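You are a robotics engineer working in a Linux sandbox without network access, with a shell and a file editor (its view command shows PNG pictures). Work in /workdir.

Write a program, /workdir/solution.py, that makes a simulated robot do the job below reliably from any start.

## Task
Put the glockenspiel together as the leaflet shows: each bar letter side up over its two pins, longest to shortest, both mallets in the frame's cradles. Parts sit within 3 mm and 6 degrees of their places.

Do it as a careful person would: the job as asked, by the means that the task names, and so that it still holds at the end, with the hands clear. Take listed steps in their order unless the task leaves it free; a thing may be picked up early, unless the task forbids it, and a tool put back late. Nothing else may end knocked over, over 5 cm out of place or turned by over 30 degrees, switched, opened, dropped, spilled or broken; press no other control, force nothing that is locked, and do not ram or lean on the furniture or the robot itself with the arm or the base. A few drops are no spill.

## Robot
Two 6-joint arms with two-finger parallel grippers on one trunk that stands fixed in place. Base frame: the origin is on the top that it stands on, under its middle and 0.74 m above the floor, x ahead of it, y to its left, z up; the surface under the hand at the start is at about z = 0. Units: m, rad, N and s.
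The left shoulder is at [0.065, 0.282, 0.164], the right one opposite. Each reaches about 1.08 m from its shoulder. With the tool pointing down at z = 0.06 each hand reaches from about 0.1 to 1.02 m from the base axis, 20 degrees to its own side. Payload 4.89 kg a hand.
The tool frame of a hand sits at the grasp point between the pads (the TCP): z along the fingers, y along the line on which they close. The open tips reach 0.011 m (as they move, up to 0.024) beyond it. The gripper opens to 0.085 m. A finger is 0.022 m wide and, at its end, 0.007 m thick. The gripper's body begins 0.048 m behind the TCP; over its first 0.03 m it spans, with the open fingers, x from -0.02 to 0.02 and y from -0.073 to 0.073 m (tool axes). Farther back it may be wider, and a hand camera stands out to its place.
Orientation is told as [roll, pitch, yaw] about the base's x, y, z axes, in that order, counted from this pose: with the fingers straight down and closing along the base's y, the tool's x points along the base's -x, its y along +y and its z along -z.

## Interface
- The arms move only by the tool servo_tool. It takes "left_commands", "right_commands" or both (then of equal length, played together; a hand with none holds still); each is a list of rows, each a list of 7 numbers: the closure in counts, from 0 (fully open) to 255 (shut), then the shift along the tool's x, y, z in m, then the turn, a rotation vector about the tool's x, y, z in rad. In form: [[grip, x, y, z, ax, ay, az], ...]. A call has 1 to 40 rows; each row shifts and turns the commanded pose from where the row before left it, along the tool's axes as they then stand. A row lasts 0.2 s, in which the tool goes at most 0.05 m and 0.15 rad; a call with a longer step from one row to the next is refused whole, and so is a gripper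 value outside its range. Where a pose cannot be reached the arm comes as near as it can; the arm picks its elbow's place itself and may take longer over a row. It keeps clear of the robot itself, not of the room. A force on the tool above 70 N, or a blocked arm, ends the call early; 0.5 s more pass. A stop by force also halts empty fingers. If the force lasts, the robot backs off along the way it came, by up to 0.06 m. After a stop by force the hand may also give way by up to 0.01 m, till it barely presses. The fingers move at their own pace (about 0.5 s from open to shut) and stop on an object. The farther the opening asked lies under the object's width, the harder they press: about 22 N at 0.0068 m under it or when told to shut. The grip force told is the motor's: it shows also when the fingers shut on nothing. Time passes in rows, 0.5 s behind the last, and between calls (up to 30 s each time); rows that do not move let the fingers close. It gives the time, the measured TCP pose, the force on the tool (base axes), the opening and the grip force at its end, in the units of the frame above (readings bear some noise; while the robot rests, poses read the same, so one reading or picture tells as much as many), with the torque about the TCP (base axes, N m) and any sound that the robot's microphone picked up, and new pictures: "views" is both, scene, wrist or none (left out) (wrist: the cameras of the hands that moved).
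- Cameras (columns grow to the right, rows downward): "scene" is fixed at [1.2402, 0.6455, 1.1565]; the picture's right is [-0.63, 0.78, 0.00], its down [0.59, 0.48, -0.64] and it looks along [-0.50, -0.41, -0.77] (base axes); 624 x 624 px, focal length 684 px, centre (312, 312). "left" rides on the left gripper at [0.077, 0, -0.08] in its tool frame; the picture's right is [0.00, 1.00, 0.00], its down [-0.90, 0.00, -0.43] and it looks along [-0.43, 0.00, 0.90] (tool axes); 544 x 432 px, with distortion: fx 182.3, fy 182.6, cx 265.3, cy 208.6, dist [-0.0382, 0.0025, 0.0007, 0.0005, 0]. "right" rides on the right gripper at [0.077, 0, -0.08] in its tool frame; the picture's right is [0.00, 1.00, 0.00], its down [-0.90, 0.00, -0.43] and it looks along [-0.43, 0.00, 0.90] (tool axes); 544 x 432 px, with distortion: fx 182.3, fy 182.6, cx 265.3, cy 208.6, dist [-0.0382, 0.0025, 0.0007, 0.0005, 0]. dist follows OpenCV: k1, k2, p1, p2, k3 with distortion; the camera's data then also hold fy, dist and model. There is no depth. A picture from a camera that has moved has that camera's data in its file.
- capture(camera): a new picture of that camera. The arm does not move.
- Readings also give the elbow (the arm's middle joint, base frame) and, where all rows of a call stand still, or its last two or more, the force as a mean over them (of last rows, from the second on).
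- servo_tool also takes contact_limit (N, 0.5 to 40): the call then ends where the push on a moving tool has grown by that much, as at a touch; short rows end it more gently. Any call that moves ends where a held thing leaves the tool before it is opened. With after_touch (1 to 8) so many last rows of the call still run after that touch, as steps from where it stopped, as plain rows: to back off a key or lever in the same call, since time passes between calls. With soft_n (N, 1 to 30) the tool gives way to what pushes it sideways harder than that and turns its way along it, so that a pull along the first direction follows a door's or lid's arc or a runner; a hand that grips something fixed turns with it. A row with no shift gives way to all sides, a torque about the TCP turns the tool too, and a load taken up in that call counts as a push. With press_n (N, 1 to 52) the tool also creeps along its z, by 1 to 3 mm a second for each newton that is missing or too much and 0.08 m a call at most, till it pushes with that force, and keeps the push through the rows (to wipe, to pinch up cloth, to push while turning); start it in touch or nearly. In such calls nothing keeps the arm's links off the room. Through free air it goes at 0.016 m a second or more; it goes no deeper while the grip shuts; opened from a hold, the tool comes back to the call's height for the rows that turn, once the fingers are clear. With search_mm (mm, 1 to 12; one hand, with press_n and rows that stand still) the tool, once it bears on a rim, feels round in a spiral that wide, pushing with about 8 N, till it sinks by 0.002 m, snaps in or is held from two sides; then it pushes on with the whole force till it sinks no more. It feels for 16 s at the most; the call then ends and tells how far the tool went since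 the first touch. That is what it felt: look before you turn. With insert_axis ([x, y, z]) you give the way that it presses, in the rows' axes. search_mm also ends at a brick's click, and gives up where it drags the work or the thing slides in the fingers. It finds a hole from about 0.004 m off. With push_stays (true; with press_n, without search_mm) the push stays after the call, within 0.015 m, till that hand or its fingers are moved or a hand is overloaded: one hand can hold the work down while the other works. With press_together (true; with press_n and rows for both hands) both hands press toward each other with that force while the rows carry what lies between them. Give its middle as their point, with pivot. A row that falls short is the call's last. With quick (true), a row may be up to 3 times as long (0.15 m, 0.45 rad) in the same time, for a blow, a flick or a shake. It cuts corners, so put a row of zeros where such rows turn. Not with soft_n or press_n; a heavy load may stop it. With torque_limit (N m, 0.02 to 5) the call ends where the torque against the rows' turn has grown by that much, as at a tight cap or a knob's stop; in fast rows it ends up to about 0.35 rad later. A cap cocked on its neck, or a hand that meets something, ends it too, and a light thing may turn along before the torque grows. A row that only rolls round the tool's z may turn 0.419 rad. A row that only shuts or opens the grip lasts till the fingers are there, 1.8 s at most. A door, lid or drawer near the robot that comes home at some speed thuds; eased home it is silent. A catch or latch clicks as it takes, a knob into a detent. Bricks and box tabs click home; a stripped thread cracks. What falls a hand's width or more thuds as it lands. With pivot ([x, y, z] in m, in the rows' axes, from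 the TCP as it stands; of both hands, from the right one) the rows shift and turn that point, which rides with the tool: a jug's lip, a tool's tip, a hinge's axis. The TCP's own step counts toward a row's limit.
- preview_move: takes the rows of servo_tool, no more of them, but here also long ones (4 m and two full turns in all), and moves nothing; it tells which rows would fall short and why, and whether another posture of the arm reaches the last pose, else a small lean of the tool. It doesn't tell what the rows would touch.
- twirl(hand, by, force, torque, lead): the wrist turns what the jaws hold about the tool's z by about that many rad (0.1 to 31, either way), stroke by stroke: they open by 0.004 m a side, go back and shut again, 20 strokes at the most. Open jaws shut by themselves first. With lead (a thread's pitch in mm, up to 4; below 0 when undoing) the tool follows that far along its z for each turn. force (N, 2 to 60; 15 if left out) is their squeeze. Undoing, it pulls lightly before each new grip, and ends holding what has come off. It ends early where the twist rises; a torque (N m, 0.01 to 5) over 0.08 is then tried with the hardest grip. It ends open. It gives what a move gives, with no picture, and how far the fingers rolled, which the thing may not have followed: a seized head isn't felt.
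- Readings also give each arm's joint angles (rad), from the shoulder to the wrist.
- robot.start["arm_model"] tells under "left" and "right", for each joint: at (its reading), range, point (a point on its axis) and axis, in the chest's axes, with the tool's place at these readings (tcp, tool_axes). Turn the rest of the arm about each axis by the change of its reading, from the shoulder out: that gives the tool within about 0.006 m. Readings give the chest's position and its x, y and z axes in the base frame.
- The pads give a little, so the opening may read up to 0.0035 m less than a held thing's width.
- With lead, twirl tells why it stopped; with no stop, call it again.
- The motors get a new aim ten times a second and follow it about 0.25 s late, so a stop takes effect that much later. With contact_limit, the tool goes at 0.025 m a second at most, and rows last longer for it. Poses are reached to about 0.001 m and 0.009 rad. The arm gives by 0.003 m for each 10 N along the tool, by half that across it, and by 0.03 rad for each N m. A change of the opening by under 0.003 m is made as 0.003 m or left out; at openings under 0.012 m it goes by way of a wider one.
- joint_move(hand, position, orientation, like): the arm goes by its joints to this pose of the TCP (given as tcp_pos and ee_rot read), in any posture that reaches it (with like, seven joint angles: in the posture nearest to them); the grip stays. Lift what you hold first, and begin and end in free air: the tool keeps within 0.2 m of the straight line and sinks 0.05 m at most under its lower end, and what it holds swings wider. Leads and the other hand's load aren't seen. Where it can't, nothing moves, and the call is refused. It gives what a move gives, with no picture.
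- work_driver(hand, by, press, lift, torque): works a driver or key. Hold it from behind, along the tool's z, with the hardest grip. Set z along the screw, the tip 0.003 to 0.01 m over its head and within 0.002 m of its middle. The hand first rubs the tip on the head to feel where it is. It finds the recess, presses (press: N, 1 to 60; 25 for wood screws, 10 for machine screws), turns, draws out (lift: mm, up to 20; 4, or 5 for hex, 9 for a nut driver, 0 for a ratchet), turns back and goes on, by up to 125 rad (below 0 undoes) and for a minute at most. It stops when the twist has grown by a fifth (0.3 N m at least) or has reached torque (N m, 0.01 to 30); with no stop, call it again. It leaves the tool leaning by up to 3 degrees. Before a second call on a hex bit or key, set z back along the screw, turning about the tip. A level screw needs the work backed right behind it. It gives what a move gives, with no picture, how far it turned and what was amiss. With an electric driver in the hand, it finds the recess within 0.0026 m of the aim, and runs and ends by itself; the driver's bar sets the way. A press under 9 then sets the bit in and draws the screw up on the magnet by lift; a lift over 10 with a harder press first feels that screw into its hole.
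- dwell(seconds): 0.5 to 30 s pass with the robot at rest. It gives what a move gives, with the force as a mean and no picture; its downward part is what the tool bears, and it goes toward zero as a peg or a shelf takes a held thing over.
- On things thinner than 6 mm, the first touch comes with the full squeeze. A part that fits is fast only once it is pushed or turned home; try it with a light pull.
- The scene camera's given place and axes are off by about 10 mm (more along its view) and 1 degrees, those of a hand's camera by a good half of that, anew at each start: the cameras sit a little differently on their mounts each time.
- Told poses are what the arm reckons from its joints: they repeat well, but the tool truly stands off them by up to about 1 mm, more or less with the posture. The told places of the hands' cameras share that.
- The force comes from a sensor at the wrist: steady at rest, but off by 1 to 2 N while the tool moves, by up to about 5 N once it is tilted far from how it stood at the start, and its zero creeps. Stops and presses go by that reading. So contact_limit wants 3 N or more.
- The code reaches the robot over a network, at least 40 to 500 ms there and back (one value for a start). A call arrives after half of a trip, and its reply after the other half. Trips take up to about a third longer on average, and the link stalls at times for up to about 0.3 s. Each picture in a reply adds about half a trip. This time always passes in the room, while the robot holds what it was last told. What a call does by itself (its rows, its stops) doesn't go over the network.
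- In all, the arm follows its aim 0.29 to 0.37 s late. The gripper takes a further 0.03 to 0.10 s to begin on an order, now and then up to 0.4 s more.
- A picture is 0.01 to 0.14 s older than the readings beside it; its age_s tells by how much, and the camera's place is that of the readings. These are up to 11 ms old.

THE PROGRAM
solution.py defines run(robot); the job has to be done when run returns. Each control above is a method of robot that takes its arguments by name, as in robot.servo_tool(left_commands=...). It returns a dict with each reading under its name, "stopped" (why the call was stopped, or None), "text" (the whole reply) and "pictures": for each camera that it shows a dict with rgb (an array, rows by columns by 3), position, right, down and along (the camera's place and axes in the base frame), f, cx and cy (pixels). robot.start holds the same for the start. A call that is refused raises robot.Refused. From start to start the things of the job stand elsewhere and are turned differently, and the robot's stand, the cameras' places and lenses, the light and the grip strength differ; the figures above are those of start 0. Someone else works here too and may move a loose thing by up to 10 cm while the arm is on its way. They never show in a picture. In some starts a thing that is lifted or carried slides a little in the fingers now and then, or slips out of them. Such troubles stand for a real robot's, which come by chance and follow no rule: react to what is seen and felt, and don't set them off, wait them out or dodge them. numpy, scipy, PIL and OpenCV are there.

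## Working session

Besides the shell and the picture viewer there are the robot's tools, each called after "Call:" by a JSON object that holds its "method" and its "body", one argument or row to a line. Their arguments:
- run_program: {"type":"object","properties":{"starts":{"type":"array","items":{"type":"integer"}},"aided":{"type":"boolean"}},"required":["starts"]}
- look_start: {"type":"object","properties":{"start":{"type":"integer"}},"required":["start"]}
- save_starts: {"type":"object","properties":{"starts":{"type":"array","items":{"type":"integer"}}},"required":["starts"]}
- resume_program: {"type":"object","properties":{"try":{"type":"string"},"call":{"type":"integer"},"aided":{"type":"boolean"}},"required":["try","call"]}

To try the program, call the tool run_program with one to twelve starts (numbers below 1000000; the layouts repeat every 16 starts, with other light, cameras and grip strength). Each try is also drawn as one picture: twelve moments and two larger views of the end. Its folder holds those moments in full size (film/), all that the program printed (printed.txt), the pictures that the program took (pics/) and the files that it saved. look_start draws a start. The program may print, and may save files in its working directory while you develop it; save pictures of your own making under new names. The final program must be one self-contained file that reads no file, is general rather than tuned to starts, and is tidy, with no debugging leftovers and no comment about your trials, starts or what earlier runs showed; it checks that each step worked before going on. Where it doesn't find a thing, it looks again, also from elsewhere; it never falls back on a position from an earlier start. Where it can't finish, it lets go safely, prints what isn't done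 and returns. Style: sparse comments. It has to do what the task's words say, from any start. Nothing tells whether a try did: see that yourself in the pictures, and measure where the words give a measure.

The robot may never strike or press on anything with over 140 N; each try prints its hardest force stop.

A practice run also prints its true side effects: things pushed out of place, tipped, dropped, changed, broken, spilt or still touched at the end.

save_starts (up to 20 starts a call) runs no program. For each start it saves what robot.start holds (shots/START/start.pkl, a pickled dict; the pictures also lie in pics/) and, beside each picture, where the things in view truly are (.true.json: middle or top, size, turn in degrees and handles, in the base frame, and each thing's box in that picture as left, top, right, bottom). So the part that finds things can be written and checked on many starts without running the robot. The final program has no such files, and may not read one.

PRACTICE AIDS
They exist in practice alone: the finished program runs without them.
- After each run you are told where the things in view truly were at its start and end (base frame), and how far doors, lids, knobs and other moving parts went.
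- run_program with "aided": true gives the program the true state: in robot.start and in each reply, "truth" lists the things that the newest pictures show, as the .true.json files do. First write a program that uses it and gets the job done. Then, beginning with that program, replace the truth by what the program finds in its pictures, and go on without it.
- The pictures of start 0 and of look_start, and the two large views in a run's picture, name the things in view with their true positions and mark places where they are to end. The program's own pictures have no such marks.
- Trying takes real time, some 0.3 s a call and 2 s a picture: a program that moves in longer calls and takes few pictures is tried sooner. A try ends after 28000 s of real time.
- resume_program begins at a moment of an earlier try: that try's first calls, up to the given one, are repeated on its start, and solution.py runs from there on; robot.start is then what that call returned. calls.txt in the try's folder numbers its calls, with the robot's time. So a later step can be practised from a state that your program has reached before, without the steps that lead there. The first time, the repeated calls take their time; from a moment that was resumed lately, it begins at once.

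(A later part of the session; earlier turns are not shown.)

```bash
cd /workdir; cat src/d_job.py
```

```text
# ---------------------------------------------------------------- the job

CRUISE_Z, YAW_LIMIT = 0.11, 2.3
TABLE = span((-1, 1), (-1, 1), (-0.1, 0))
# Places to search from, as x, y outward, z and yaw of the tool.
LOOKOUTS = [(0.46, 0.30, 0.25, 0), (0.50, 0.05, 0.25, 0), (0.48, 0.35, 0.2, 1.57), (0.55, 0.15, 0.2, -1.57),
            (0.38, 0.35, 0.3, 0)]

# How far a fit may stray from its guess, along and about the thing's own axes.
FAR_SLACK = (0.01, 0.01, 0.01, 0.02, 0.03, 0.1)
NEAR_SLACK = (0.005, 0.005, 0.002, 0.02, 0.03, 0.05)
LOOSE_SLACK = (0.01, 0.01, 0.01, 0.2, 0.1, 0.1)
HELD_SLACK = (0.005, 0.002, 0.002, 0.005, 0.1, 0.02)
FRAME_SLACK = (0.01, 0.01, 0.002, 0.005, 0.005, 0.05)
KNOWN_FRAME_SLACK = (0.003, 0.003, 0.0004, 0.001, 0.002, 0.01)
WIDE_REACHES = (6, 4, 3, 2, 1.5, 1.5)

Grasp = namedtuple('Grasp', 'tool way_out depth width opening')


class Unfinished(Exception):
    pass


class Slipped(Exception):
    pass


def turned_like(pose, other):
    """The pose, end for end if that brings it nearer to the other's heading."""
    return pose if pose[:3, 0] @ other[:3, 0] >= 0 else pose @ motion(rz=np.pi)


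def squared(held):
    """A part's pose in the hand once the pads have centred it and turned it to lie along them."""
    across = held[:3, np.abs(held[1, :3]).argmax()]
    return motion(y=-held[1, 3]) @ turned(held, np.cross(across, (0, np.sign(across[1]), 0)))


def rated_fits(views, part, guesses, slack, reaches=(4, 3, 2, 1.5)):
    """Fits of the guesses as (credit, pose), the best first; the credit is that of the two best views."""
    rated = []
    for guess in guesses:
        fit = fit_outline(views, part, guess, slack, reaches)
        credits = [part.credit(view, fit.pose, support) for view, support in zip(views, fit.support)]
        rated.append((np.mean(sorted(credits)[-2:]), fit.pose))
    return sorted(rated, key=lambda entry: -entry[0])


def candidates(view, part):
    """Where one picture seems to show the part lying about level, as (credit, pose)."""
    rated = rated_fits([view], part, part.guesses(view)[:5], FAR_SLACK, (3, 2, 1.5))
    return [(credit, pose) for credit, pose in rated if credit > 0.6 and -0.012 < pose[2, 3] < 0.085]


def bars_on_boards(view, bars):
    rated = [(credit, pose, bar) for bar in bars for credit, pose in candidates(view, bar)
             if abs(pose[2, 3] - BOARD_BAR_Z) < 0.016 and np.linalg.norm((pose[:3, 3] - view.eye)[:2]) < 0.3]
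    found = {}
    for credit, pose, bar in sorted(rated, key=lambda entry: -entry[0]):
        if credit > 0.8 and bar not in found and all(apart(pose, other) > 0.025 for other in found.values()):
            found[bar] = turned_like(pose, motion(rz=-np.pi / 2))
    return found


class Job:
    def __init__(self, robot):
        self.hands = self.right, self.left = Hand(robot, 'right'), Hand(robot, 'left')
        self.frame = Frame()
        self.bars = [Bar(slot) for slot in range(len(BAR_LENGTHS))]
        self.mallets = [Mallet(0), Mallet(1)]
        self.parts = self.bars + self.mallets
        self.home = []

    # ---- getting about

    def middle(self):
        return (0.42, 0.03) if self.frame.pose is None else self.frame.pose[:2, 3]

    def hand_for(self, pose):
        for hand in self.hands:
            if apart(hand.tool, pose) < 0.15:
                return hand
        return self.left if pose[1, 3] > self.middle()[1] + 0.03 else self.right

    def route(self, start, goal):
        """Up, forward of the leaflet, across and down. Coming from the side, the hand turns before the frame."""
        turn = yaw_of(goal) - yaw_of(start)
        if apart(start, goal) < 0.045 and abs(turn) < 0.3:
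            return [goal]
        front, middle = self.middle()
        ends = [raised(pose, CRUISE_Z) for pose in (start, goal)]
        first, last = (motion(max(front - pose[0, 3], 0)) @ pose for pose in ends)
        way, outside = (last - first)[:3, 3], abs(first[1, 3] - middle) - 0.25
        if 0 < outside < abs(way[1]):
            way = way * outside / abs(way[1])
        halfway = motion(*way / 2) @ turned(first, (0, 0, turn / 2))
        return [ends[0], first, halfway, pose_of(first[:3, 3] + way, last[:3, :3]), last, ends[1], goal]

    def park(self, hand):
        """High up rather than far out, where the shoulder would swing into the leaflet."""
        goal = pointing_down(0.48, 0.32 * hand.sign, 0.5)
        if apart(hand.aim, goal) > 0.02:
            hand.move(*self.route(hand.aim, goal))

    def travel(self, hand, goal):
        self.park(self.right if hand is self.left else self.left)
        return hand.move(*self.route(hand.aim, goal))

    def look_from(self, hand, goal):
        self.travel(hand, goal)
        return hand.look()

    def obstacles(self, but):
        return [box for part in self.parts if part is not but and part.pose is not None
                for box in placed(part.pose, part.boxes)]

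    # ---- the cameras and the frame

    def calibrate(self, hand):
        """Finds the bars on the hand's side and, from several views of them, how its camera sits."""
        for x, y, z, yaw in LOOKOUTS:
            view = self.look_from(hand, pointing_down(x, y * hand.sign, z, yaw))
            found = {bar: pose for bar, pose in bars_on_boards(view, self.bars).items() if pose[1, 3] * hand.sign > 0.1}
            if len(found) < 3:
                continue
            views, sightings = [view], [(view, bar, pose) for bar, pose in found.items()]
            x, y, _ = np.median([pose[:3, 3] for pose in found.values()], 0)
            for ahead, inward, yaw in ((0, 0.12, hand.sign), (0.03, 0.09, 0), (0, 0.09, -hand.sign)):
                goal = pointing_down(min(x + ahead, 0.5), y - inward * hand.sign, CRUISE_Z, yaw * np.pi / 2)
                views.append(self.look_from(hand, goal))
                sightings += [(views[-1], bar, pose) for bar, pose in bars_on_boards(views[-1], found).items()
                              if apart(pose, found[bar]) < 0.035]
            mount, error = solve_mount(hand.mount, sightings)
            if error < 0.3 and len(sightings) >= 10:
                hand.mount = mount
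                for view in views:
                    view.remount(mount)
                    for bar, pose in bars_on_boards(view, self.bars).items():
                        if pose[1, 3] * hand.sign > 0.1 and abs(pose[2, 3] - BOARD_BAR_Z) < 0.005:
                            bar.pose = bar.lead = levelled(pose)
                return
        raise Unfinished(f'the {hand.side} hand finds no bars to set its camera by')

    def set_frame(self, pose):
        self.frame.pose = motion(*pose[:2, 3], rz=heading(pose))
        for part in self.home:
            part.pose = self.frame.pose @ part.seat

    def frame_guesses(self, view):
        """From the dark felts while they show, and from the bars that already lie on them."""
        guesses = match_stencil(view, view.darkness(), self.frame.stencil, 0.22, np.r_[0.44, view.eye[1], FELT_TOP],
                                0.22, np.radians(np.arange(-40, 41, 2)), 4)
        for bar in self.bars:
            if bar in self.home:
                guesses += [turned_like(pose, bar.seat) @ inverse(bar.seat) for _, pose in candidates(view, bar)[:1]]
        return [motion(*pose[:2, 3], rz=heading(pose)) for pose in guesses]

    def find_frame(self):
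        for x, y in ((0.5, self.middle()[1]), (0.5, 0.14), (0.5, -0.08), (0.56, 0.25), (0.56, -0.2)):
            view = self.look_from(self.hand_for(motion(x, y, 0.1)), pointing_down(x, y, 0.22))
            fits = [fit_outline([view], self.frame, guess, FRAME_SLACK,
                                hiding=[box for part in self.home for box in placed(guess @ part.seat, part.boxes)])
                    for guess in self.frame_guesses(view)]
            note('frame', [(np.round(f.pose[:3, 3], 4).tolist(), round(heading(f.pose), 3), f.support) for f in fits][:3])  # dev
            fits = [fit for fit in fits if share(fit.support[0], 'cradle') > 0.6 and share(fit.support[0], 'felt', 'pin') > 0.5]
            if fits:
                self.set_frame(max(fits, key=lambda fit: share(fit.support[0], *self.frame.groups)).pose)
                return view
        raise Unfinished('the frame is not to be found')

    def refit_frame(self, view, hiding):
        """Corrects the frame's pose from a close view and tells whether the frame is still there."""
        fit = fit_outline([view], self.frame, self.frame.pose, KNOWN_FRAME_SLACK, hiding=hiding)
        note('  refit', np.round(motion_between(self.frame.pose, fit.pose) * 1000, 1), fit.support)  # dev
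        if share(fit.support[0], 'pin') < 0.4:
            return False
        self.set_frame(fit.pose)
        return True

    # ---- finding a part

    def glance(self, bar):
        """Measures a bar that still lies level where it was; gives the hand that is then over it."""
        hand = self.hand_for(bar.pose)
        grasp = self.plan_grasp(hand, bar)
        hand.set_opening(BAR_WIDTH + 0.014)
        view = self.look_from(hand, raised(grasp.tool, bar.pose[2, 3] + 0.062))
        credit, pose = rated_fits([view], bar, [bar.pose], NEAR_SLACK, WIDE_REACHES)[0]
        note('  glance', round(credit, 2), np.round(motion_between(bar.pose, pose) * 1000, 1))  # dev
        if credit < 0.8 or pose[2, 2] < np.cos(0.06):
            return None
        bar.pose = bar.oriented([view], levelled(pose))
        return hand

    def survey(self, part, lead):
        """Looks at a place from three sides for the part, however it lies; gives the hand that found it."""
        hand = self.hand_for(lead)
        hand.set_opening(FULL_OPENING)
        x, y = np.clip(lead[:2, 3], (0.37, -0.42), (0.6, 0.42))
        yaws = sorted((-np.pi / 2, 0, np.pi / 2), reverse=yaw_of(hand.aim) > 0)
        views = [self.look_from(hand, pointing_down(x, y, 0.13, yaw)) for yaw in yaws]
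        rated = [(credit, pose) for credit, pose in rated_fits(views, part, part.starts(views), LOOSE_SLACK)
                 if credit > 0.75 and not self.taken(pose)]
        note('  survey', part.name, [(round(c, 2), np.round(p[:3, 3], 4).tolist(), round(heading(p), 3), round(p[2, 0], 3), round(p[2, 1], 2)) for c, p in rated[:3]])  # dev
        if not rated:
            return None
        seat, (best, pose) = self.frame.pose @ part.seat, rated[0]
        rivals = [other for credit, other in rated if credit > best - 0.15 and apart(other, pose) > 0.02]
        part.pose = max((part.oriented(views, pose) for pose in [pose] + rivals[:1]),
                        key=lambda pose: pose[:3, 0] @ seat[:3, 0])
        return hand

    def taken(self, pose):
        return any(apart(pose, part.pose) < 0.012 and abs(pose[:3, 0] @ part.pose[:3, 0]) > 0.98 for part in self.home)

    def leads(self, part):
        if part.lead is not None:
            yield part.lead
        for (x, y, z, yaw), hand in product(LOOKOUTS, self.hands):
            hand.set_opening(FULL_OPENING)
            view = self.look_from(hand, pointing_down(x, y * hand.sign, z, yaw))
            poses = [pose for _, pose in candidates(view, part) if not self.taken(pose)]
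            note('  search', part.name, [np.round(p[:3, 3], 3).tolist() for p in poses])  # dev
            yield from poses[:1]

    def locate(self, part):
        """Measures the part from close by, searching for it if need be; gives the hand that is then over it."""
        if part in self.bars and part.pose is not None:
            hand = self.glance(part)
            if hand:
                return hand
            self.find_frame()
        part.pose = None
        return next(filter(None, (self.survey(part, lead) for lead in self.leads(part))), None)

    def is_home(self, part):
        seat = self.frame.pose @ part.seat
        off = motion_between(seat, part.pose)
        note('  home?', np.round(off * 1000, 1))  # dev
        return (np.linalg.norm(off[:2]) < 0.0025 and abs(off[2]) < 0.004 and abs(off[5]) < 0.03
                and part.pose[2, 2] > np.cos(0.08))

    # ---- handling a part

    def plan_grasp(self, hand, part, attempt=0):
        """The deepest hold for which the open fingers are clear of all that is known, within the arm's reach."""
        top, width = part.handle()
        if abs(yaw_of(top @ motion(rx=np.pi))) > YAW_LIMIT:
            top = top @ motion(rz=np.pi)
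        # Leaning inward along the part keeps the shoulder back from the leaflet.
        lean = np.clip(1.3 * (hand.swing(top) - 0.2), 0, 0.38) * -hand.sign * top[1, 0]
        wrist = motion(z=tip_reach(width), rx=np.pi)
        obstacles = self.obstacles(part) + placed(self.frame.pose, self.frame.boxes) + [TABLE]
        offsets = np.roll([0, 0.012, -0.012, 0.024, -0.024], -attempt)
        holds = [(top @ motion(along, 0, 0.011 * abs(np.sin(lean)) - depth, ry=lean), depth, width + room)
                 for depth, along, room in product(part.depths, offsets, (0.014, 0.008))]
        tips, depth, opening = next((hold for hold in holds if not any(
            overlap(a, b) for a, b in product(placed(hold[0] @ wrist, gripper_boxes(hold[2])), obstacles))), holds[0])
        # Close to its base the arm only reaches down with the tool tipped away from it.
        radial = np.r_[tips[:2, 3] - hand.base, 0]
        for tilt in np.arange(0, 0.3, 0.04):
            tool = turned(tips, np.cross((0, 0, tilt), unit(radial))) @ wrist
            if np.linalg.norm(radial) > 0.3 or hand.reaches(*self.route(hand.aim, motion(z=-0.003) @ tool)):
                break
        note('  grasp', hand.side, round(lean, 2), tilt, depth, opening, np.round(motion_between(top, tips)[0], 3))  # dev
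        return Grasp(tool, top[:3, 2], depth, width, opening)

    def pick(self, hand, part, attempt):
        """Gives the part's pose in the hand, or None if the fingers did not get it."""
        grasp = self.plan_grasp(hand, part, attempt)
        above = motion(*0.025 * grasp.way_out) @ grasp.tool
        hand.set_opening(grasp.opening)
        if not self.travel(hand, above):
            return None
        if not hand.move(grasp.tool, pace=0.004, contact_limit=5):
            note('  blocked', hand.tool[2, 3] - grasp.tool[2, 3])  # dev
            hand.rise(0.002)
        if apart(hand.aim, grasp.tool) < grasp.depth - 0.002:
            hand.open_to(0)
            if hand.holds() and abs(hand.opening - grasp.width) < 0.0035:
                return squared(inverse(hand.tool) @ part.pose)
            hand.open_to(grasp.opening)
        hand.move(above, pace=0.01)
        return None

    def bring(self, hand, goal):
        arrived = hand.holds() and self.travel(hand, goal)
        if not hand.holds():
            raise Slipped
        return arrived

    @staticmethod
    def refit_held(view, part, held):
        """Where the part is in the hand now; it may have slid."""
        pose = view.tool @ held
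        rated = rated_fits([view], part, [pose], HELD_SLACK, (8,) + WIDE_REACHES)
        if rated[0][0] < 0.85:
            slides = product((-0.005, 0, 0.005), (0, -0.004, -0.008, -0.012), (-0.15, 0, 0.15))
            rated += rated_fits([view], part, [pose @ motion(x, 0, z, ry=pitch) for x, z, pitch in slides], HELD_SLACK)
        credit, found = max(rated, key=lambda entry: entry[0])
        note('  held', round(credit, 2), np.round(motion_between(pose, found) * 1000, 1))  # dev
        return inverse(view.tool) @ found if credit > 0.55 else held

    def at_seat(self, hand, part, held, lift, tip_floor):
        """The tool's pose with the part lift over its seat, or as much higher as keeps the fingertips off tip_floor."""
        tool = motion(z=lift) @ self.frame.pose @ part.seat @ inverse(held)
        return motion(z=max(tip_floor - lowest_tip(tool, hand.opening), 0)) @ tool

    def place(self, hand, part, held):
        """Lines the part up over its seat by sight and lowers it in. If it will not go in, it is put back."""
        for _ in range(5):
            self.bring(hand, self.at_seat(hand, part, held, 0.026, PIN_TOP + 0.002))
            view = hand.look()
            held = self.refit_held(view, part, held)
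            if not self.refit_frame(view, self.obstacles(part) + placed(view.tool @ held, part.boxes)):
                break
            above = self.at_seat(hand, part, held, 0.026, PIN_TOP + 0.002)
            if apart(above, hand.aim) > 0.003 or not self.bring(hand, above):
                continue
            touched = not hand.move(self.at_seat(hand, part, held, 0.0005, part.tip_floor), pace=0.003, contact_limit=4)
            if not hand.holds():
                raise Slipped
            seat = self.frame.pose @ part.seat
            if touched: note('  touch', round(((hand.tool @ held)[2, 3] - seat[2, 3]) * 1000, 1))  # dev
            if not touched or (hand.tool @ held)[2, 3] - seat[2, 3] < part.entered:
                # Bars lie close: the finger beside the last one stays nearly put while the other opens.
                aside = motion(y=0.001 * (self.frame.pose[:3, 1] @ hand.aim[:3, 1]))
                hand.set_opening(hand.opening + part.slacken)
                hand.move(motion(z=0.001 * touched) @ hand.aim @ aside)
                hand.rise(0.02)
                part.pose = part.lead = seat
                return
        self.set_down(hand, part, held)
        self.find_frame()

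    def set_down(self, hand, part, held):
        """Lays the part where it first lay."""
        self.bring(hand, motion(z=0.03) @ part.source @ inverse(held))
        self.let_go(hand)
        part.pose, part.lead = None, part.source

    @staticmethod
    def let_go(hand):
        """Lowers what the hand holds until it is borne, then opens."""
        down = motion(z=-lowest_tip(hand.aim, hand.opening)) @ hand.aim
        hand.move(down, pace=0.003, contact_limit=4)
        hand.rise(0.001)
        hand.open_to(hand.opening + 0.008)
        hand.rise(0.03)

    def install(self, part):
        note(part.name)  # dev
        failed_picks = 0
        for tries_left in range(6, -1, -1):
            hand = self.locate(part)
            if hand is None:
                return
            part.lead = part.pose
            if self.is_home(part):
                self.home.append(part)
                return
            if part.source is None:
                part.source = part.pose
            if not tries_left or part.pose[2, 2] < 0.6:
                return
            held = self.pick(hand, part, failed_picks)
            if held is None:
                failed_picks += 1
                continue
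            try:
                hand.rise(0.02)
                if abs(yaw_of(self.frame.pose @ part.seat @ inverse(held))) > YAW_LIMIT:
                    self.set_down(hand, part, held)
                else:
                    self.place(hand, part, held)
            except Slipped:
                note('  LOST', hand.opening, hand.tool[:3, 3])  # dev
                part.pose, part.lead = None, hand.tool

    def do(self):
        for hand in self.hands:
            self.calibrate(hand)
        view = self.find_frame()
        for mallet in self.mallets:
            mallet.lead = next((pose for _, pose in candidates(view, mallet)), None)
        for _ in range(2):
            for part in self.parts:
                if part not in self.home:
                    self.install(part)

    def withdraw(self):
        for hand in self.hands:
            if hand.holds():
                self.let_go(hand)
        for hand in self.hands:
            self.park(hand)


def run(robot):
    job = Job(robot)
    try:
        job.do()
    except (Unfinished, robot.Refused) as reason:
        print(f'Stopped: {reason}')
    finally:
        job.withdraw()
    missing = [part.name for part in job.parts if part not in job.home]
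    print(f"Not in place: {', '.join(missing)}." if missing else 'The glockenspiel is together.')
```

```bash
cd /workdir; cat src/a_model.py src/b_wthings.py
```

```text
"""Assembles the glockenspiel: 13 bars over their pins, then both mallets into the cradles."""
from collections import namedtuple
from itertools import combinations, product

import cv2
import numpy as np
from scipy.optimize import least_squares
from scipy.spatial.transform import Rotation

# Sizes in m. The frame's x runs from the bars to the cradles, its y from long bars to short ones.
BAR_LENGTHS = 0.1733 * 2 ** (-np.array([0, 2, 4, 5, 7, 9, 11, 12, 14, 16, 17, 19, 21]) / 24)
BAR_WIDTH, BAR_HEIGHT, BAR_PITCH = 0.022, 0.006, 0.030
HOLE_AT, HOLE_RADIUS = 0.276, 0.0032
FELT_TOP, PIN_TOP, PIN_RADIUS = 0.0445, 0.061, 0.002
BOARD_BAR_Z = 0.023
CRADLE_X, CRADLE_Y, CRADLE_FLOOR, CRADLE_TOP = (0.0909, 0.1219), 0.060, 0.029, 0.040
MALLET_HALF, HEAD_AT, HEAD_RADIUS, SHAFT_RADIUS = 0.115, 0.104, 0.0108, 0.0032

# Hue in degrees where each paint begins, is full, stays full and ends; in the order of the notes.
PAINTS = {
    'red': (-30, -15, 9, 17), 'orange': (9, 17, 24, 38), 'yellow': (32, 40, 58, 75),
    'green': (65, 85, 142, 162), 'teal': (142, 162, 192, 208), 'blue': (198, 212, 240, 258),
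    'purple': (240, 258, 305, 335),
}
LETTERS = ('.###. ####. ##### ##### .###. ..#.. ####.',
           '#...# #...# #.... #.... #.... .#.#. #...#',
           '#.... #...# ####. ####. #.### .#.#. ####.',
           '#...# #...# #.... #.... #...# ##### #...#',
           '.###. ####. ##### #.... .###. #...# ####.')

Box = namedtuple('Box', 'pose half')
Marks = namedtuple('Marks', 'points tangents normals inner group')
Edges = namedtuple('Edges', 'view points pixels normals group found')
Fit = namedtuple('Fit', 'pose support')
SPOKES = np.array([(np.cos(a), np.sin(a), 0) for a in np.arange(16) * np.pi / 8])


# ---------------------------------------------------------------- geometry

def pose_of(position=(0, 0, 0), axes=np.eye(3)):
    pose = np.eye(4)
    pose[:3, :3], pose[:3, 3] = axes, position
    return pose


def motion(x=0.0, y=0.0, z=0.0, rx=0.0, ry=0.0, rz=0.0):
    return pose_of((x, y, z), Rotation.from_rotvec([rx, ry, rz]).as_matrix())


def motion_between(a, b):
    step = inverse(a) @ b
    return np.r_[step[:3, 3], Rotation.from_matrix(step[:3, :3]).as_rotvec()]


def inverse(pose):
    return pose_of(-pose[:3, :3].T @ pose[:3, 3], pose[:3, :3].T)


def carry(pose, points):
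    return np.asarray(points, float) @ pose[:3, :3].T + pose[:3, 3]


def apart(a, b):
    return np.linalg.norm(a[:3, 3] - b[:3, 3])


def heading(pose):
    return np.arctan2(pose[1, 0], pose[0, 0])


def levelled(pose):
    return motion(*pose[:3, 3], rz=heading(pose))


def raised(pose, height):
    return motion(z=max(height - pose[2, 3], 0)) @ pose


def turned(pose, rotation):
    """The pose turned on the spot by a rotation vector in base axes."""
    return pose_of(pose[:3, 3], Rotation.from_rotvec(rotation).as_matrix() @ pose[:3, :3])


def unit(vectors):
    return vectors / np.maximum(np.linalg.norm(vectors, axis=-1, keepdims=True), 1e-12)


def span(x, y, z):
    limits = np.array([x, y, z], float)
    return Box(pose_of(limits.mean(1)), np.abs(limits[:, 1] - limits[:, 0]) / 2)


def placed(pose, boxes):
    return [Box(pose @ box.pose, box.half) for box in boxes]


def overlap(a, b):
    if apart(a.pose, b.pose) > np.linalg.norm(a.half) + np.linalg.norm(b.half):
        return False
    first, second = a.pose[:3, :3].T, b.pose[:3, :3].T
    axes = np.vstack([first, second, np.cross(first[:, None], second).reshape(-1, 3)])
    reach = np.abs(axes @ first.T) @ a.half + np.abs(axes @ second.T) @ b.half
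    return (np.abs(axes @ (a.pose - b.pose)[:3, 3]) <= reach + 1e-9).all()


def blocked(boxes, eye, points, through=False):
    """Which sight lines from the eye meet a box before their point (or anywhere, with through)."""
    hit = np.zeros(points.shape[:-1], bool)
    for box in boxes:
        origin = carry(inverse(box.pose), eye)
        ray = (points - eye) @ box.pose[:3, :3] + 1e-12
        a, b = (-box.half - origin) / ray, (box.half - origin) / ray
        enter, leave = np.minimum(a, b).max(-1), np.maximum(a, b).min(-1)
        hit |= (enter < leave) & (leave > 0) & (through | (enter < 0.995))
    return hit


def marks_of(points, tangents, normals, depth, group):
    """Outline points; the thing's own colour is taken depth behind each."""
    points = np.array(points, float).reshape(-1, 3)
    tangents, normals = (np.broadcast_to(v, points.shape).astype(float) for v in (tangents, normals))
    return Marks(points, tangents, normals, points - depth * normals, np.full(len(points), group))


def silhouette(box, eye, spacing, group):
    origin, axes = carry(inverse(box.pose), eye), box.pose[:3, :3]
    parts = []
    for k in np.flatnonzero(box.half > 0.004):
        i, j, room = (k + 1) % 3, (k + 2) % 3, box.half[k] - 0.002
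        for si, sj in product((1, -1), repeat=2):
            if (origin[i] * si > box.half[i]) != (origin[j] * sj > box.half[j]):
                edge = np.zeros((int(2 * room / spacing) + 2, 3))
                edge[:, i], edge[:, j] = si * box.half[i], sj * box.half[j]
                edge[:, k] = np.linspace(-room, room, len(edge))
                normals = unit(np.cross(np.eye(3)[k], edge - origin))
                normals *= np.sign((normals * edge).sum(1))[:, None]
                parts.append(marks_of(carry(box.pose, edge), axes[:, k], normals @ axes.T, 0.002, group))
    return parts


def joined(parts):
    return Marks(*(np.concatenate(column) for column in zip(*parts)))


def chosen(marks, keep):
    return Marks(*(column[keep] for column in marks))


def tip_reach(opening):
    """How far the fingertips lie beyond the TCP; the fingers swing on an arc."""
    return np.sqrt(0.0567 ** 2 - (opening / 2 - 0.0055) ** 2) - 0.0320


def lowest_tip(tool, opening):
    return carry(tool, list(product((-0.011, 0.011), (-opening / 2, opening / 2), [tip_reach(opening)])))[:, 2].min()


def gripper_boxes(opening):
    tip, inside = tip_reach(opening), opening / 2
    boxes = [span((-0.038, 0.038), (-0.04, 0.04), (-0.15, -0.075)),
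             span((-0.02, 0.02), (-0.073, 0.073), (-0.078, -0.048))]
    for side in (-1, 1):
        boxes += [span((-0.011, 0.011), (side * inside, side * (inside + 0.008)), (tip - 0.018, tip)),
                  span((-0.012, 0.012), (side * inside, side * (inside + 0.014)), (tip - 0.04, tip - 0.018)),
                  span((-0.02, 0.02), (side * inside, side * (inside + 0.035)), (-0.048, tip - 0.04))]
    return boxes


# ---------------------------------------------------------------- the things

class Frame:
    groups = ('felt', 'pin', 'cradle')
    faintest = 0.025

    def __init__(self):
        self.pose = None
        self.pins = np.array([[side * HOLE_AT * length, BAR_PITCH * (k - 6), 0]
                              for k, length in enumerate(BAR_LENGTHS) for side in (-1, 1)])
        self.felts = [Box(motion(side * 0.0359, 0, FELT_TOP - 0.001, rz=side * 0.059), np.array([0.005, 0.2003, 0.001]))
                      for side in (-1, 1)]
        self.cradles = []
        for x, y in product(CRADLE_X, (-CRADLE_Y, CRADLE_Y)):
            self.cradles += placed(motion(x, y), [
                span((-0.009, 0.009), (-0.005, 0.005), (0.0095, CRADLE_FLOOR)),
                span((-0.009, -0.0045), (-0.005, 0.005), (CRADLE_FLOOR, CRADLE_TOP)),
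                span((0.0045, 0.009), (-0.005, 0.005), (CRADLE_FLOOR, CRADLE_TOP))])
        self.wood = [Box(felt.pose @ motion(z=-FELT_TOP / 2), np.array([0.006, 0.2, FELT_TOP / 2 - 0.001]))
                     for felt in self.felts]
        self.wood += [span((-0.059, 0.133), (-0.212, -0.2), (0, 0.04)), span((-0.036, 0.133), (0.2, 0.212), (0, 0.04)),
                      span((0.08, 0.133), (-0.2, 0.2), (0, 0.0095))]
        self.boxes = self.felts + self.cradles + self.wood + [
            Box(motion(x, y, PIN_TOP - 0.01), np.array([PIN_RADIUS, PIN_RADIUS, 0.01])) for x, y, _ in self.pins]

    @staticmethod
    def stencil(x, y):
        off = np.abs(np.abs(x) - 0.0359 + 0.059 * y)
        felts = (np.abs(y) < 0.2) * ((off < 0.005) - 1.0 * (off > 0.008) * (off < 0.016))
        return felts - 4.0 * (np.abs(np.abs(y) - 0.208) < 0.005) * (off < 0.005)

    def marks(self, eye):
        marks = joined([part for box in self.felts for part in silhouette(box, eye, 0.004, 'felt')]
                       + [part for box in self.cradles for part in silhouette(box, eye, 0.003, 'cradle')])
        unseen = blocked(self.wood, eye, marks.points)
        for gap in (0.0003, 0.002):
            unseen |= blocked(self.felts + self.cradles, eye, marks.points + gap * marks.normals, through=True)
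        parts = [chosen(marks, ~unseen)]
        pins = self.pins[np.linalg.norm((self.pins - eye)[:, :2], axis=1) > 0.03]
        sideways = unit(np.cross([0, 0, 1], pins - eye))
        for height, normals in product((0.049, 0.0525, 0.0545, 0.0565), (sideways, -sideways)):
            parts.append(marks_of(pins + [0, 0, height] + PIN_RADIUS * normals, (0, 0, 1), normals, PIN_RADIUS, 'pin'))
        return joined(parts)

    @staticmethod
    def unlike(strips, inner):
        light = strips.mean(-1) / 255
        return light - light.min(1, keepdims=True)


class Part:
    """Seat is its place in the frame, pose where it was measured, lead where to look, source where it first lay."""
    faintest = 0.015
    unlike = staticmethod(unlike_colour)
    pose = lead = source = None


class Bar(Part):
    """Its x runs along it toward the top of its letter, its z out of the lettered face."""
    groups = ('side', 'end', 'hole', 'other hole')
    depths = (0.014, 0.009, 0.005, 0.0035)
    entered, tip_floor, slacken = 0.0148, FELT_TOP + BAR_HEIGHT - 0.002, 0.0035

    def __init__(self, slot):
        self.paint = list(PAINTS)[slot % 7]
        self.name = f"{'long' if slot < 7 else 'short'} {self.paint} bar"
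        self.half = np.array([BAR_LENGTHS[slot], BAR_WIDTH, BAR_HEIGHT]) / 2
        self.hole = HOLE_AT * BAR_LENGTHS[slot]
        self.holes = np.array([(side * self.hole, 0, self.half[2]) for side in (-1, 1)])
        self.boxes = [Box(np.eye(4), self.half)]
        self.seat = motion(0, BAR_PITCH * (slot - 6), FELT_TOP + self.half[2], rz=np.pi)
        self.ink = np.pad([[cell == '#' for cell in row.split()[slot % 7]] for row in LETTERS], 1).astype(float)
        self.ink *= -1 if self.paint in ('orange', 'yellow') else 1

    def handle(self):
        """The middle of the face that lies uppermost, and the bar's width across it."""
        quarter = max(range(4), key=lambda k: (self.pose @ motion(rx=k * np.pi / 2))[2, 2])
        width, height = (BAR_HEIGHT, BAR_WIDTH) if quarter % 2 else (BAR_WIDTH, BAR_HEIGHT)
        return self.pose @ motion(rx=quarter * np.pi / 2) @ motion(z=height / 2), width

    def marks(self, eye):
        length, width, top = self.half * (1, 1, np.sign(eye[2]))
        along = np.arange(0.010, length - 0.002, 0.004)
        parts = []
        for side, name in ((1, 'hole'), (-1, 'other hole')):
            parts += [
                marks_of([(x, side * width, top) for x in (*along, *-along)], (1, 0, 0), (0, side, 0), 0.0035, 'side'),
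                marks_of([(side * length, y, top) for y in np.linspace(-0.008, 0.008, 7)], (0, 1, 0), (side, 0, 0),
                         0.0035, 'end'),
                marks_of([side * self.hole, 0, top] + HOLE_RADIUS * SPOKES, np.cross(SPOKES, (0, 0, 1)), -SPOKES,
                         0.0035, name)]
        return joined(parts)

    def colours(self, view, pose):
        """Colours at spots spread over the face that the view shows."""
        top = self.half[2] * np.sign(carry(inverse(pose), view.eye)[2])
        spots = carry(pose, list(product(np.linspace(-0.9, 0.9, 14) * self.half[0], (-0.007, 0.007), [top])))
        return view.at(view.rgb, spots[view.shows(spots)])

    def painted(self, colours):
        if len(colours) < 8:
            return False
        vivid = colours[np.argsort(colours.min(1) / (colours.max(1) + 1))[:len(colours) // 2]]
        hue, saturation, _ = cv2.cvtColor(np.median(vivid, 0)[None, None] / 255, cv2.COLOR_RGB2HSV)[0, 0]
        first, full, last_full, last = PAINTS[self.paint]
        return saturation > 0.12 and (hue - (first + full) / 2) % 360 < (last + last_full - first - full) / 2

    def credit(self, view, pose, support):
        """How well a fit bears this bar out, from 0 to 1."""
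        if support['side'][1] < 16 or not self.painted(self.colours(view, pose)):
            return 0.0
        holes = sorted(min(support[name][0] / 12, 1) for name in ('hole', 'other hole'))
        return (share(support, 'side') + min(support['end'][0] / 12, 1) + 1.3 * holes[0] + 0.7 * holes[1]) / 4

    def guesses(self, view, pitch=0.0):
        """Poses that pairs of dark spots with this paint between them suggest, the likeliest first."""
        spots, depth = view.dark_spots()
        rays = (spots - view.eye) / (view.eye[2] - spots[:, 2:])
        i, j = np.triu_indices(len(spots), 1)
        rise, run = 2 * self.hole * np.sin(pitch), 2 * self.hole * np.cos(pitch)
        spread, skew = (rays[i] - rays[j])[:, :2], rise * rays[j, :2]
        square, mixed = (spread ** 2).sum(1), (spread * skew).sum(1)
        drop = (mixed + np.sqrt(np.abs(mixed ** 2 - square * ((skew ** 2).sum(1) - run ** 2)))) / square
        first, second = view.eye + rays[i] * drop[:, None], view.eye + rays[j] * (drop + rise)[:, None]
        found = []
        for n in np.flatnonzero(np.abs((first + second)[:, 2] / 2 - 0.03) < 0.05):
            pose = motion(*(first[n] + second[n]) / 2, rz=np.arctan2(*(first[n] - second[n])[1::-1]))
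            pose = pose @ motion(ry=-pitch) @ motion(z=-self.half[2])
            colours = self.colours(view, pose)
            if self.painted(colours):
                mottle = np.linalg.norm(colours - np.median(colours, 0), axis=1).mean() / (colours.mean() + 10)
                found.append((min(depth[i[n]], depth[j[n]], 0.5) / (mottle + 0.1), pose))
        return [pose for _, pose in sorted(found, key=lambda entry: -entry[0])]

    def starts(self, views):
        """Guesses for a bar that may lie any way."""
        return [guess @ motion(rx=roll) for view in views for pitch in (0, -0.15, 0.15, -0.3, 0.3)
                for guess in self.guesses(view, pitch)[:2] for roll in (0, -0.5, 0.5)]

    def lettering(self, view, pose):
        """How well the view shows the letter where this pose has it, from -1 to 1."""
        steps = np.arange(3, -4, -1)
        cells = carry(pose, list(product(steps * 0.0028 - 0.0003, steps * 0.0025, [self.half[2]])))
        shown = view.shows(cells)
        if shown.sum() < 30 or unit(carry(inverse(pose), view.eye))[2] < 0.25:
            return 0.0
        light, ink = np.log(view.at(view.rgb, cells[shown]).mean(1) + 10), self.ink.ravel()[shown]
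        return np.mean((light - light.mean()) * (ink - ink.mean())) / np.hypot(light.std(), 0.03) / ink.std()

    def oriented(self, views, pose):
        """Of the four poses with the same outline, the one that agrees with the letter or the blank face seen."""
        twins = [pose @ motion(rx=roll) @ motion(rz=turn) for roll, turn in product((0, np.pi), repeat=2)]
        scores = [max(self.lettering(view, twin) for view in views) for twin in twins]
        note('    letter', np.round(scores, 2))  # dev
        if max(scores) > 0.45:
            return twins[np.argmax(scores)]
        return min(twins, key=lambda twin: max(unit(carry(inverse(twin), view.eye))[2] for view in views))


class Mallet(Part):
    """Its x runs along the shaft toward the head."""
    groups = ('head', 'shaft')
    depths = (0.017, 0.011, 0.0055)
    entered, tip_floor, slacken = 0.006, 0.0, 0.006
    boxes = [span((-MALLET_HALF, HEAD_AT), *[(-SHAFT_RADIUS, SHAFT_RADIUS)] * 2),
             Box(motion(HEAD_AT), np.full(3, HEAD_RADIUS))]

    def __init__(self, cradle):
        self.name = f"{('inner', 'outer')[cradle]} mallet"
        self.seat = motion(CRADLE_X[cradle], 0, CRADLE_FLOOR + SHAFT_RADIUS, rz=(cradle - 0.5) * np.pi)

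    def handle(self):
        """The top of the shaft where the mallet balances, and its width."""
        return self.pose @ motion(0.025, 0, SHAFT_RADIUS), 2 * SHAFT_RADIUS

    @staticmethod
    def stencil(x, y):
        off = np.hypot(x, y)
        return (off < 0.009) - 1.5 * (off > 0.016) * (off < 0.022)

    @staticmethod
    def marks(eye):
        sight = np.array([HEAD_AT, 0, 0]) - eye
        lean, sight = min(HEAD_RADIUS / np.linalg.norm(sight), 0.9), unit(sight)
        sideways = unit(np.cross(sight, (1, 0, 0)))
        spokes = SPOKES @ np.array([sideways, np.cross(sight, sideways), sight])
        spokes = spokes[(spokes[:, 0] > 0) | (np.abs(spokes @ sideways) > 0.5)]
        normals = spokes * np.sqrt(1 - lean ** 2) - sight * lean
        parts = [marks_of([HEAD_AT, 0, 0] + HEAD_RADIUS * normals, np.cross(spokes, sight), normals, 0.003, 'head')]
        axis = np.arange(-0.11, 0.082, 0.005)[:, None] * [1, 0, 0]
        return joined(parts + [marks_of(axis + SHAFT_RADIUS * normal, (1, 0, 0), normal, 0.002, 'shaft')
                               for normal in (sideways, -sideways)])

    @staticmethod
    def credit(view, pose, support):
        inner = carry(pose, [HEAD_AT, 0, 0] + 0.006 * SPOKES)
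        if support['shaft'][1] < 16 or support['head'][1] < 8 or view.at(view.paint('red'), inner).mean() < 0.7:
            return 0.0
        return 0.6 * share(support, 'head') + 0.4 * min(share(support, 'shaft') / 0.7, 1)

    def heads(self, view):
        discs = match_stencil(view, view.paint('red'), self.stencil, 0.024, np.r_[view.eye[:2], 0.03],
                              min(1.5 * view.eye[2], 0.45), [0], 6)
        return [disc[:3, 3] for disc in discs]

    @staticmethod
    def from_head(views, head, pitches):
        """The pose with this head in which the views best show a pale stick running out of it."""
        angles = list(product(np.radians(np.arange(0, 360, 0.75)), pitches))
        axes = Rotation.from_euler('ZY', angles).as_matrix()
        lines = np.array([[(x - HEAD_AT, y, 0) for x in np.arange(-0.11, 0.085, 0.005)] for y in (-0.006, 0, 0.006)])
        points = head + np.einsum('nij,abj->anbi', axes, lines)
        score = 0
        for view in views:
            left, middle, right = view.at(view.rgb, points)
            contrast = np.minimum(np.minimum(unlike_colour(left, middle), unlike_colour(right, middle)), 0.12)
            warm = (middle[..., 0] > 1.1 * middle[..., 2]) & (middle[..., 1] > 0.55 * middle[..., 0])
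            score = score + (contrast * warm * view.shows(points[1])).mean(1)
        return pose_of(head, axes[np.argmax(score * (points[1, :, 0, 2] > -0.005))]) @ motion(-HEAD_AT)

    def guesses(self, view):
        return [self.from_head([view], head, [0]) for head in self.heads(view)]

    def starts(self, views):
        """Guesses from red discs on which two views agree."""
        rays = [(view.eye, unit(head - view.eye)) for view in views for head in self.heads(view)]
        heads = []
        for (eye, ray), (other_eye, other_ray) in combinations(rays, 2):
            near, far = np.linalg.lstsq(np.column_stack([ray, -other_ray]), other_eye - eye, rcond=None)[0]
            head, other = eye + near * ray, other_eye + far * other_ray
            if np.linalg.norm(head - other) < 0.003 and 0 < head[2] < 0.09:
                if all(np.linalg.norm(head - known) > 0.006 for known in heads):
                    heads.append((head + other) / 2)
        return [self.from_head(views, head, np.arange(-0.3, 0.31, 0.03)) for head in heads]

    @staticmethod
    def oriented(views, pose):
        return pose
```

```bash
cd /workdir; cat src/b_vision.py src/c_hand.py
```

```text
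# ---------------------------------------------------------------- pictures

class View:
    """One picture of a hand camera, with the tool's pose and the fingers that hide parts of it."""

    def __init__(self, picture, tool, mount, opening):
        self.rgb = cv2.GaussianBlur(picture['rgb'].astype(np.float32), (0, 0), 0.5)
        self.hsv = cv2.cvtColor(cv2.GaussianBlur(self.rgb, (0, 0), 0.8) / 255, cv2.COLOR_RGB2HSV)
        self.focal = np.array([picture['f'], picture.get('fy', picture['f'])])
        self.centre = np.array([picture['cx'], picture['cy']])
        self.lens = np.array(picture.get('dist', np.zeros(5)), float)
        self.tool = tool
        self.hand = placed(tool, gripper_boxes(opening))
        self.remount(mount)

    def remount(self, mount):
        self.camera = self.tool @ mount
        self.eye = self.camera[:3, 3]
        self.spots = None

    def project(self, points):
        q = (points - self.eye) @ self.camera[:3, :3]
        depth = np.maximum(q[..., 2], 0.3 * np.hypot(q[..., 0], q[..., 1]) + 1e-6)
        x, y = q[..., 0] / depth, q[..., 1] / depth
        k1, k2, p1, p2, k3 = self.lens
        r2 = x * x + y * y
        gain = 1 + r2 * (k1 + r2 * (k2 + r2 * k3))
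        return np.stack([x * gain + 2 * p1 * x * y + p2 * (r2 + 2 * x * x),
                         y * gain + p1 * (r2 + 2 * y * y) + 2 * p2 * x * y], -1) * self.focal + self.centre

    def shows(self, points, hiding=()):
        pixels = self.project(points)
        inside = ((pixels > 3) & (pixels < np.array(self.rgb.shape[1::-1]) - 4)).all(-1)
        return inside & ~blocked(self.hand + list(hiding), self.eye, points)

    def at(self, image, points):
        return sample(image, self.project(points))

    def flat(self, image, centre, radius, cell):
        """The image laid onto the level plane through centre: its grid of points, values and what is in sight."""
        steps = np.arange(-radius, radius + cell / 2, cell)
        grid = np.stack([*np.meshgrid(steps, steps, indexing='ij'), np.zeros((len(steps),) * 2)], -1) + centre
        shown = self.shows(grid[::4, ::4]).astype(np.uint8)
        return grid, self.at(image, grid), cv2.resize(shown, grid.shape[:2], interpolation=cv2.INTER_NEAREST)

    def paint(self, name):
        """How much each pixel looks like that paint, from 0 to 1."""
        limits = np.array(PAINTS[name], float)
        hue = (self.hsv[..., 0] - limits.mean() + 180) % 360 - 180 + limits.mean()
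        return (np.interp(hue, limits, [0, 1, 1, 0]) * np.interp(self.hsv[..., 1], [0.08, 0.3], [0, 1])
                * np.interp(self.hsv[..., 2], [0.08, 0.18], [0, 1])).astype(np.float32)

    def darkness(self):
        value = self.hsv[..., 2]
        relative = value / (cv2.GaussianBlur(value, (0, 0), 10) + 0.01)
        return np.interp(relative, [0.5, 0.95], [1, 0]).astype(np.float32)

    def dark_spots(self):
        """Where rays to hole-sized dark spots meet the bars' usual height, and how dark each is."""
        if self.spots is None:
            radius = min(1.5 * self.eye[2], 0.45)
            grid, value, shown = self.flat(np.log(self.rgb.max(-1) + 10), np.r_[self.eye[:2], 0.026], radius, 0.001)
            smooth = cv2.GaussianBlur(value, (0, 0), 1.2)
            ring = np.min([np.roll(smooth, step, (0, 1)) for step in
                           ((7, 0), (-7, 0), (0, 7), (0, -7), (5, 5), (5, -5), (-5, 5), (-5, -5))], 0)
            depth = (ring - cv2.GaussianBlur(value, (0, 0), 1.8)) * shown
            peaks = (depth >= cv2.dilate(depth, np.ones((9, 9), np.uint8))) & (depth > 0.06)
            best = np.argsort(-depth[peaks])[:150]
            self.spots = grid[peaks][best], depth[peaks][best]
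        return self.spots


def sample(image, pixels):
    flat = pixels.reshape(-1, 2).astype(np.float32)
    rows = np.resize(flat, (len(flat) // 1024 + 1, 1024, 2))
    values = cv2.remap(image, rows, None, cv2.INTER_LINEAR, borderMode=cv2.BORDER_REPLICATE)
    return values.reshape(-1, *image.shape[2:])[:len(flat)].reshape(pixels.shape[:-1] + image.shape[2:])


def match_stencil(view, image, stencil, size, centre, radius, turns, count, cell=0.002):
    """The best level poses of a stencil(x, y) of weights, in the plane through centre."""
    grid, plane, shown = view.flat(image, centre, radius + size, cell)
    steps = np.arange(-round(size / cell), round(size / cell) + 1) * cell
    x, y = np.meshgrid(steps, steps, indexing='ij')
    best, best_turn = np.full(plane.shape, -np.inf, np.float32), np.zeros(plane.shape)
    for turn in turns:
        weights = stencil(x * np.cos(turn) + y * np.sin(turn), y * np.cos(turn) - x * np.sin(turn))
        up, down = np.maximum(weights, 0), np.maximum(-weights, 0)
        kernel = (up / up.sum() - down / down.sum()).astype(np.float32)
        score = cv2.filter2D(plane * shown, -1, kernel, borderType=cv2.BORDER_CONSTANT)
        best_turn[score > best] = turn
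        best = np.maximum(best, score)
    best[np.linalg.norm(grid - centre, axis=-1) > radius] = 0
    found = []
    while len(found) < count and best.max() > 0.1:
        peak = np.unravel_index(best.argmax(), best.shape)
        found.append(motion(*grid[peak], rz=best_turn[peak]))
        best[np.linalg.norm(grid - grid[peak], axis=-1) < 0.02] = 0
    return found


# ---------------------------------------------------------------- fitting outlines to edges

def find_edges(view, thing, pose, reach, hiding=()):
    """For each visible mark of the thing, the picture's edge across it within reach pixels."""
    marks = thing.marks(carry(inverse(pose), view.eye))
    points, normals = carry(pose, marks.points), marks.normals @ pose[:3, :3].T
    keep = view.shows(points, hiding) & view.shows(points + 0.002 * normals, hiding)
    marks, points, normals = chosen(marks, keep), points[keep], normals[keep]
    pixels = view.project(points)
    along = view.project(points + 1e-4 * marks.tangents @ pose[:3, :3].T) - pixels
    across = unit(along[:, ::-1] * [-1, 1])
    across *= np.sign((across * (view.project(points + 1e-4 * normals) - pixels)).sum(1))[:, None]
    offsets = np.arange(-reach - 1, reach + 1.01, 0.25)
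    strips = sample(view.rgb, pixels[:, None] + across[:, None] * offsets[:, None])
    level = thing.unlike(strips, view.at(view.rgb, carry(pose, marks.inner))[:, None])
    slope = level[:, 4:] - level[:, :-4]
    before, middle, after = slope[:, :-2], slope[:, 1:-1], slope[:, 2:]
    offsets = offsets[3:-3]
    merit = (middle * (middle >= before) * (middle >= after) * (middle > thing.faintest)
             * np.exp(-0.5 * (offsets / reach) ** 2) / (1 + 8 * level[:, 1:-5]))
    pick = np.arange(len(points)), merit.argmax(1)
    bend = np.minimum(before[pick] - 2 * middle[pick] + after[pick], -1e-9)
    offset = offsets[pick[1]] + np.clip(0.125 * (before[pick] - after[pick]) / bend, -0.2, 0.2)
    return Edges(view, marks.points, pixels + across * offset[:, None], across, marks.group, merit[pick] > 0)


def misfit(edges, pose):
    gap = edges.view.project(carry(pose, edges.points)) - edges.pixels
    return (gap * edges.normals).sum(1) * edges.found


def fit_outline(views, thing, guess, slack, reaches=(4, 3, 2, 1.5, 1.5), hiding=()):
    """Moves the guess onto the pictures' edges; slack is its uncertainty along and about its own axes."""
    def errors(step):
        return np.concatenate([misfit(e, guess @ motion(*step)) for e in edges])

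    slack, change = np.array(slack, float), np.zeros(6)
    for reach in reaches:
        edges = [find_edges(view, thing, guess @ motion(*change), reach, hiding) for view in views]
        for _ in range(3):
            error = errors(change)
            slopes = np.column_stack([(errors(change + 1e-6 * axis) - error) / 1e-6 for axis in np.eye(6)])
            weighted = slopes.T / (1 + (error / (0.3 * reach)) ** 2)
            change -= np.linalg.solve(weighted @ slopes + np.diag(slack ** -2.0),
                                      weighted @ error + change / slack ** 2)
    pose = guess @ motion(*change)
    return Fit(pose, [support_of(e, pose, thing.groups) for e in edges])


def support_of(edges, pose, groups):
    """For each group of marks, how many lie on an edge and how many are in sight."""
    good = (np.abs(misfit(edges, pose)) < 0.8) & edges.found
    return {name: (int(good[edges.group == name].sum()), int((edges.group == name).sum())) for name in groups}


def share(support, *groups):
    good, seen = np.sum([support[name] for name in groups], 0)
    return good / max(seen, 1)


def unlike_colour(strips, inner):
    """Distance from the thing's own colour, in which mere shading counts less."""
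    shade = ((strips - inner) * unit(inner)).sum(-1)
    distance = np.sqrt(np.maximum(((strips - inner) ** 2).sum(-1) - 0.5 * shade ** 2, 0))
    return distance / (np.linalg.norm(inner, axis=-1) + 20)


# ---------------------------------------------------------------- the hands

DOWN = pose_of(axes=np.diag([-1.0, 1.0, -1.0]))
FULL_OPENING = 0.0852
WRIST_INSET = 0.134


def pointing_down(x, y, z, yaw=0.0):
    return motion(x, y, z, rz=yaw) @ DOWN


def yaw_of(tool):
    return heading(tool @ DOWN)


def told_camera(picture):
    axes = Rotation.from_matrix(np.column_stack([picture['right'], picture['down'], picture['along']]))
    return pose_of(picture['position'], axes.as_matrix())


class Hand:
    def __init__(self, robot, side):
        self.robot, self.side, self.sign = robot, side, 1 if side == 'left' else -1
        self.base = np.array(robot.start['arm_model'][side]['point'][0][:2])
        self.read(robot.start)
        self.aim, self.grip = self.tool, 0
        self.told_mount = self.mount = inverse(self.tool) @ told_camera(robot.start['pictures'][side])

    def read(self, reply):
        axes = Rotation.from_euler('xyz', reply[f'{self.side}_ee_rot']).as_matrix()
        self.tool = pose_of(reply[f'{self.side}_tcp_pos'], axes) @ DOWN
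        self.opening = reply[f'{self.side}_gripper_width']

    def commands(self, steps):
        return {f'{self.side}_commands': [[self.grip, *map(float, step)] for step in steps]}

    def play(self, steps, **options):
        reply = self.robot.servo_tool(**self.commands(steps), views='none', **options)
        self.read(reply)
        return reply['stopped'] is None

    def move(self, *poses, pace=0.04, **options):
        """Goes straight from pose to pose and tells whether it got there."""
        steps = []
        for start, end in zip((self.aim, *poses), poses):
            way = motion_between(start, end)
            count = int(np.ceil(max(np.linalg.norm(way[:3]) / pace, np.linalg.norm(way[3:]) / 0.14) - 1e-3))
            stations = [start @ motion(*way * k / max(count, 1)) for k in range(count + 1)]
            steps += map(motion_between, stations, stations[1:])
        steps.append(np.zeros(6))
        free = all(self.play(steps[k:k + 40], **options) for k in range(0, len(steps), 40))
        off = motion_between(poses[-1], self.tool)
        arrived = free and np.linalg.norm(off[:3]) < 0.003 and np.linalg.norm(off[3:]) < 0.03
        if free and not arrived: note('   SHORT', np.round(off * 1000, 1), np.round(poses[-1][:3, 3], 3))  # dev
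        self.aim = poses[-1] @ motion(*0.3 * off) if arrived else self.tool
        return arrived

    def rise(self, height, pace=0.01):
        return self.move(motion(z=height) @ self.aim, pace=pace)

    def reaches(self, *poses):
        steps = map(motion_between, (self.aim, *poses), poses)
        return 'short' not in self.robot.preview_move(**self.commands(steps))['text']

    def swing(self, pose):
        """How far outward the shoulder turns when the tool points straight down at that place."""
        ahead, out = (pose[:2, 3] - self.base) * (1, self.sign)
        return np.arctan2(out, ahead) + np.arcsin(min(WRIST_INSET / np.hypot(ahead, out), 1))

    def set_opening(self, width):
        """Takes effect with the next move."""
        self.grip = int(np.clip(round((FULL_OPENING - width) / FULL_OPENING * 255), 0, 255))

    def open_to(self, width):
        self.set_opening(width)
        self.play(np.zeros((3, 6)))

    def holds(self):
        return self.grip == 255 and self.opening > 0.003

    def look(self):
        picture = self.robot.capture(camera=self.side)['pictures'][self.side]
        axes = (told_camera(picture) @ inverse(self.told_mount))[:3, :3]
        return View(picture, pose_of(self.tool[:3, 3], axes), self.mount, self.opening)


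def solve_mount(mount, sightings):
    """The camera's true place on the hand, from bars on their board that were fitted in several views."""
    bars = list(dict.fromkeys(bar for _, bar, _ in sightings))
    views = list(dict.fromkeys(view for view, _, _ in sightings))
    seen = [view.project(carry(pose, bar.holes)) for view, bar, pose in sightings]
    first = {bar: motion(*pose[:2, 3], BOARD_BAR_Z, rz=heading(pose)) for _, bar, pose in reversed(sightings)}

    def errors(x):
        for view in views:
            view.remount(mount @ motion(*x[:6]))
        poses = {bar: first[bar] @ motion(*step[:3], rz=step[3]) for bar, step in zip(bars, x[6:].reshape(-1, 4))}
        gaps = [view.project(carry(poses[bar], bar.holes)) - pixels for (view, bar, _), pixels in zip(sightings, seen)]
        return np.r_[np.ravel(gaps), x[:6] / 0.1, x[8::4] / 0.002]

    rough = least_squares(errors, np.zeros(6 + 4 * len(bars)), loss='soft_l1', f_scale=0.5, x_scale=0.001)
    fine = least_squares(errors, rough.x, loss='cauchy', f_scale=0.3, x_scale=0.001)
    error = np.median(np.abs(errors(fine.x)[:4 * len(sightings)]))
    note('mount', np.round(fine.x[:6] * 1000, 1), len(sightings), round(error, 3), np.round(fine.x[8::4] * 1000, 1))  # dev
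    return mount @ motion(*fine.x[:6]), error
```

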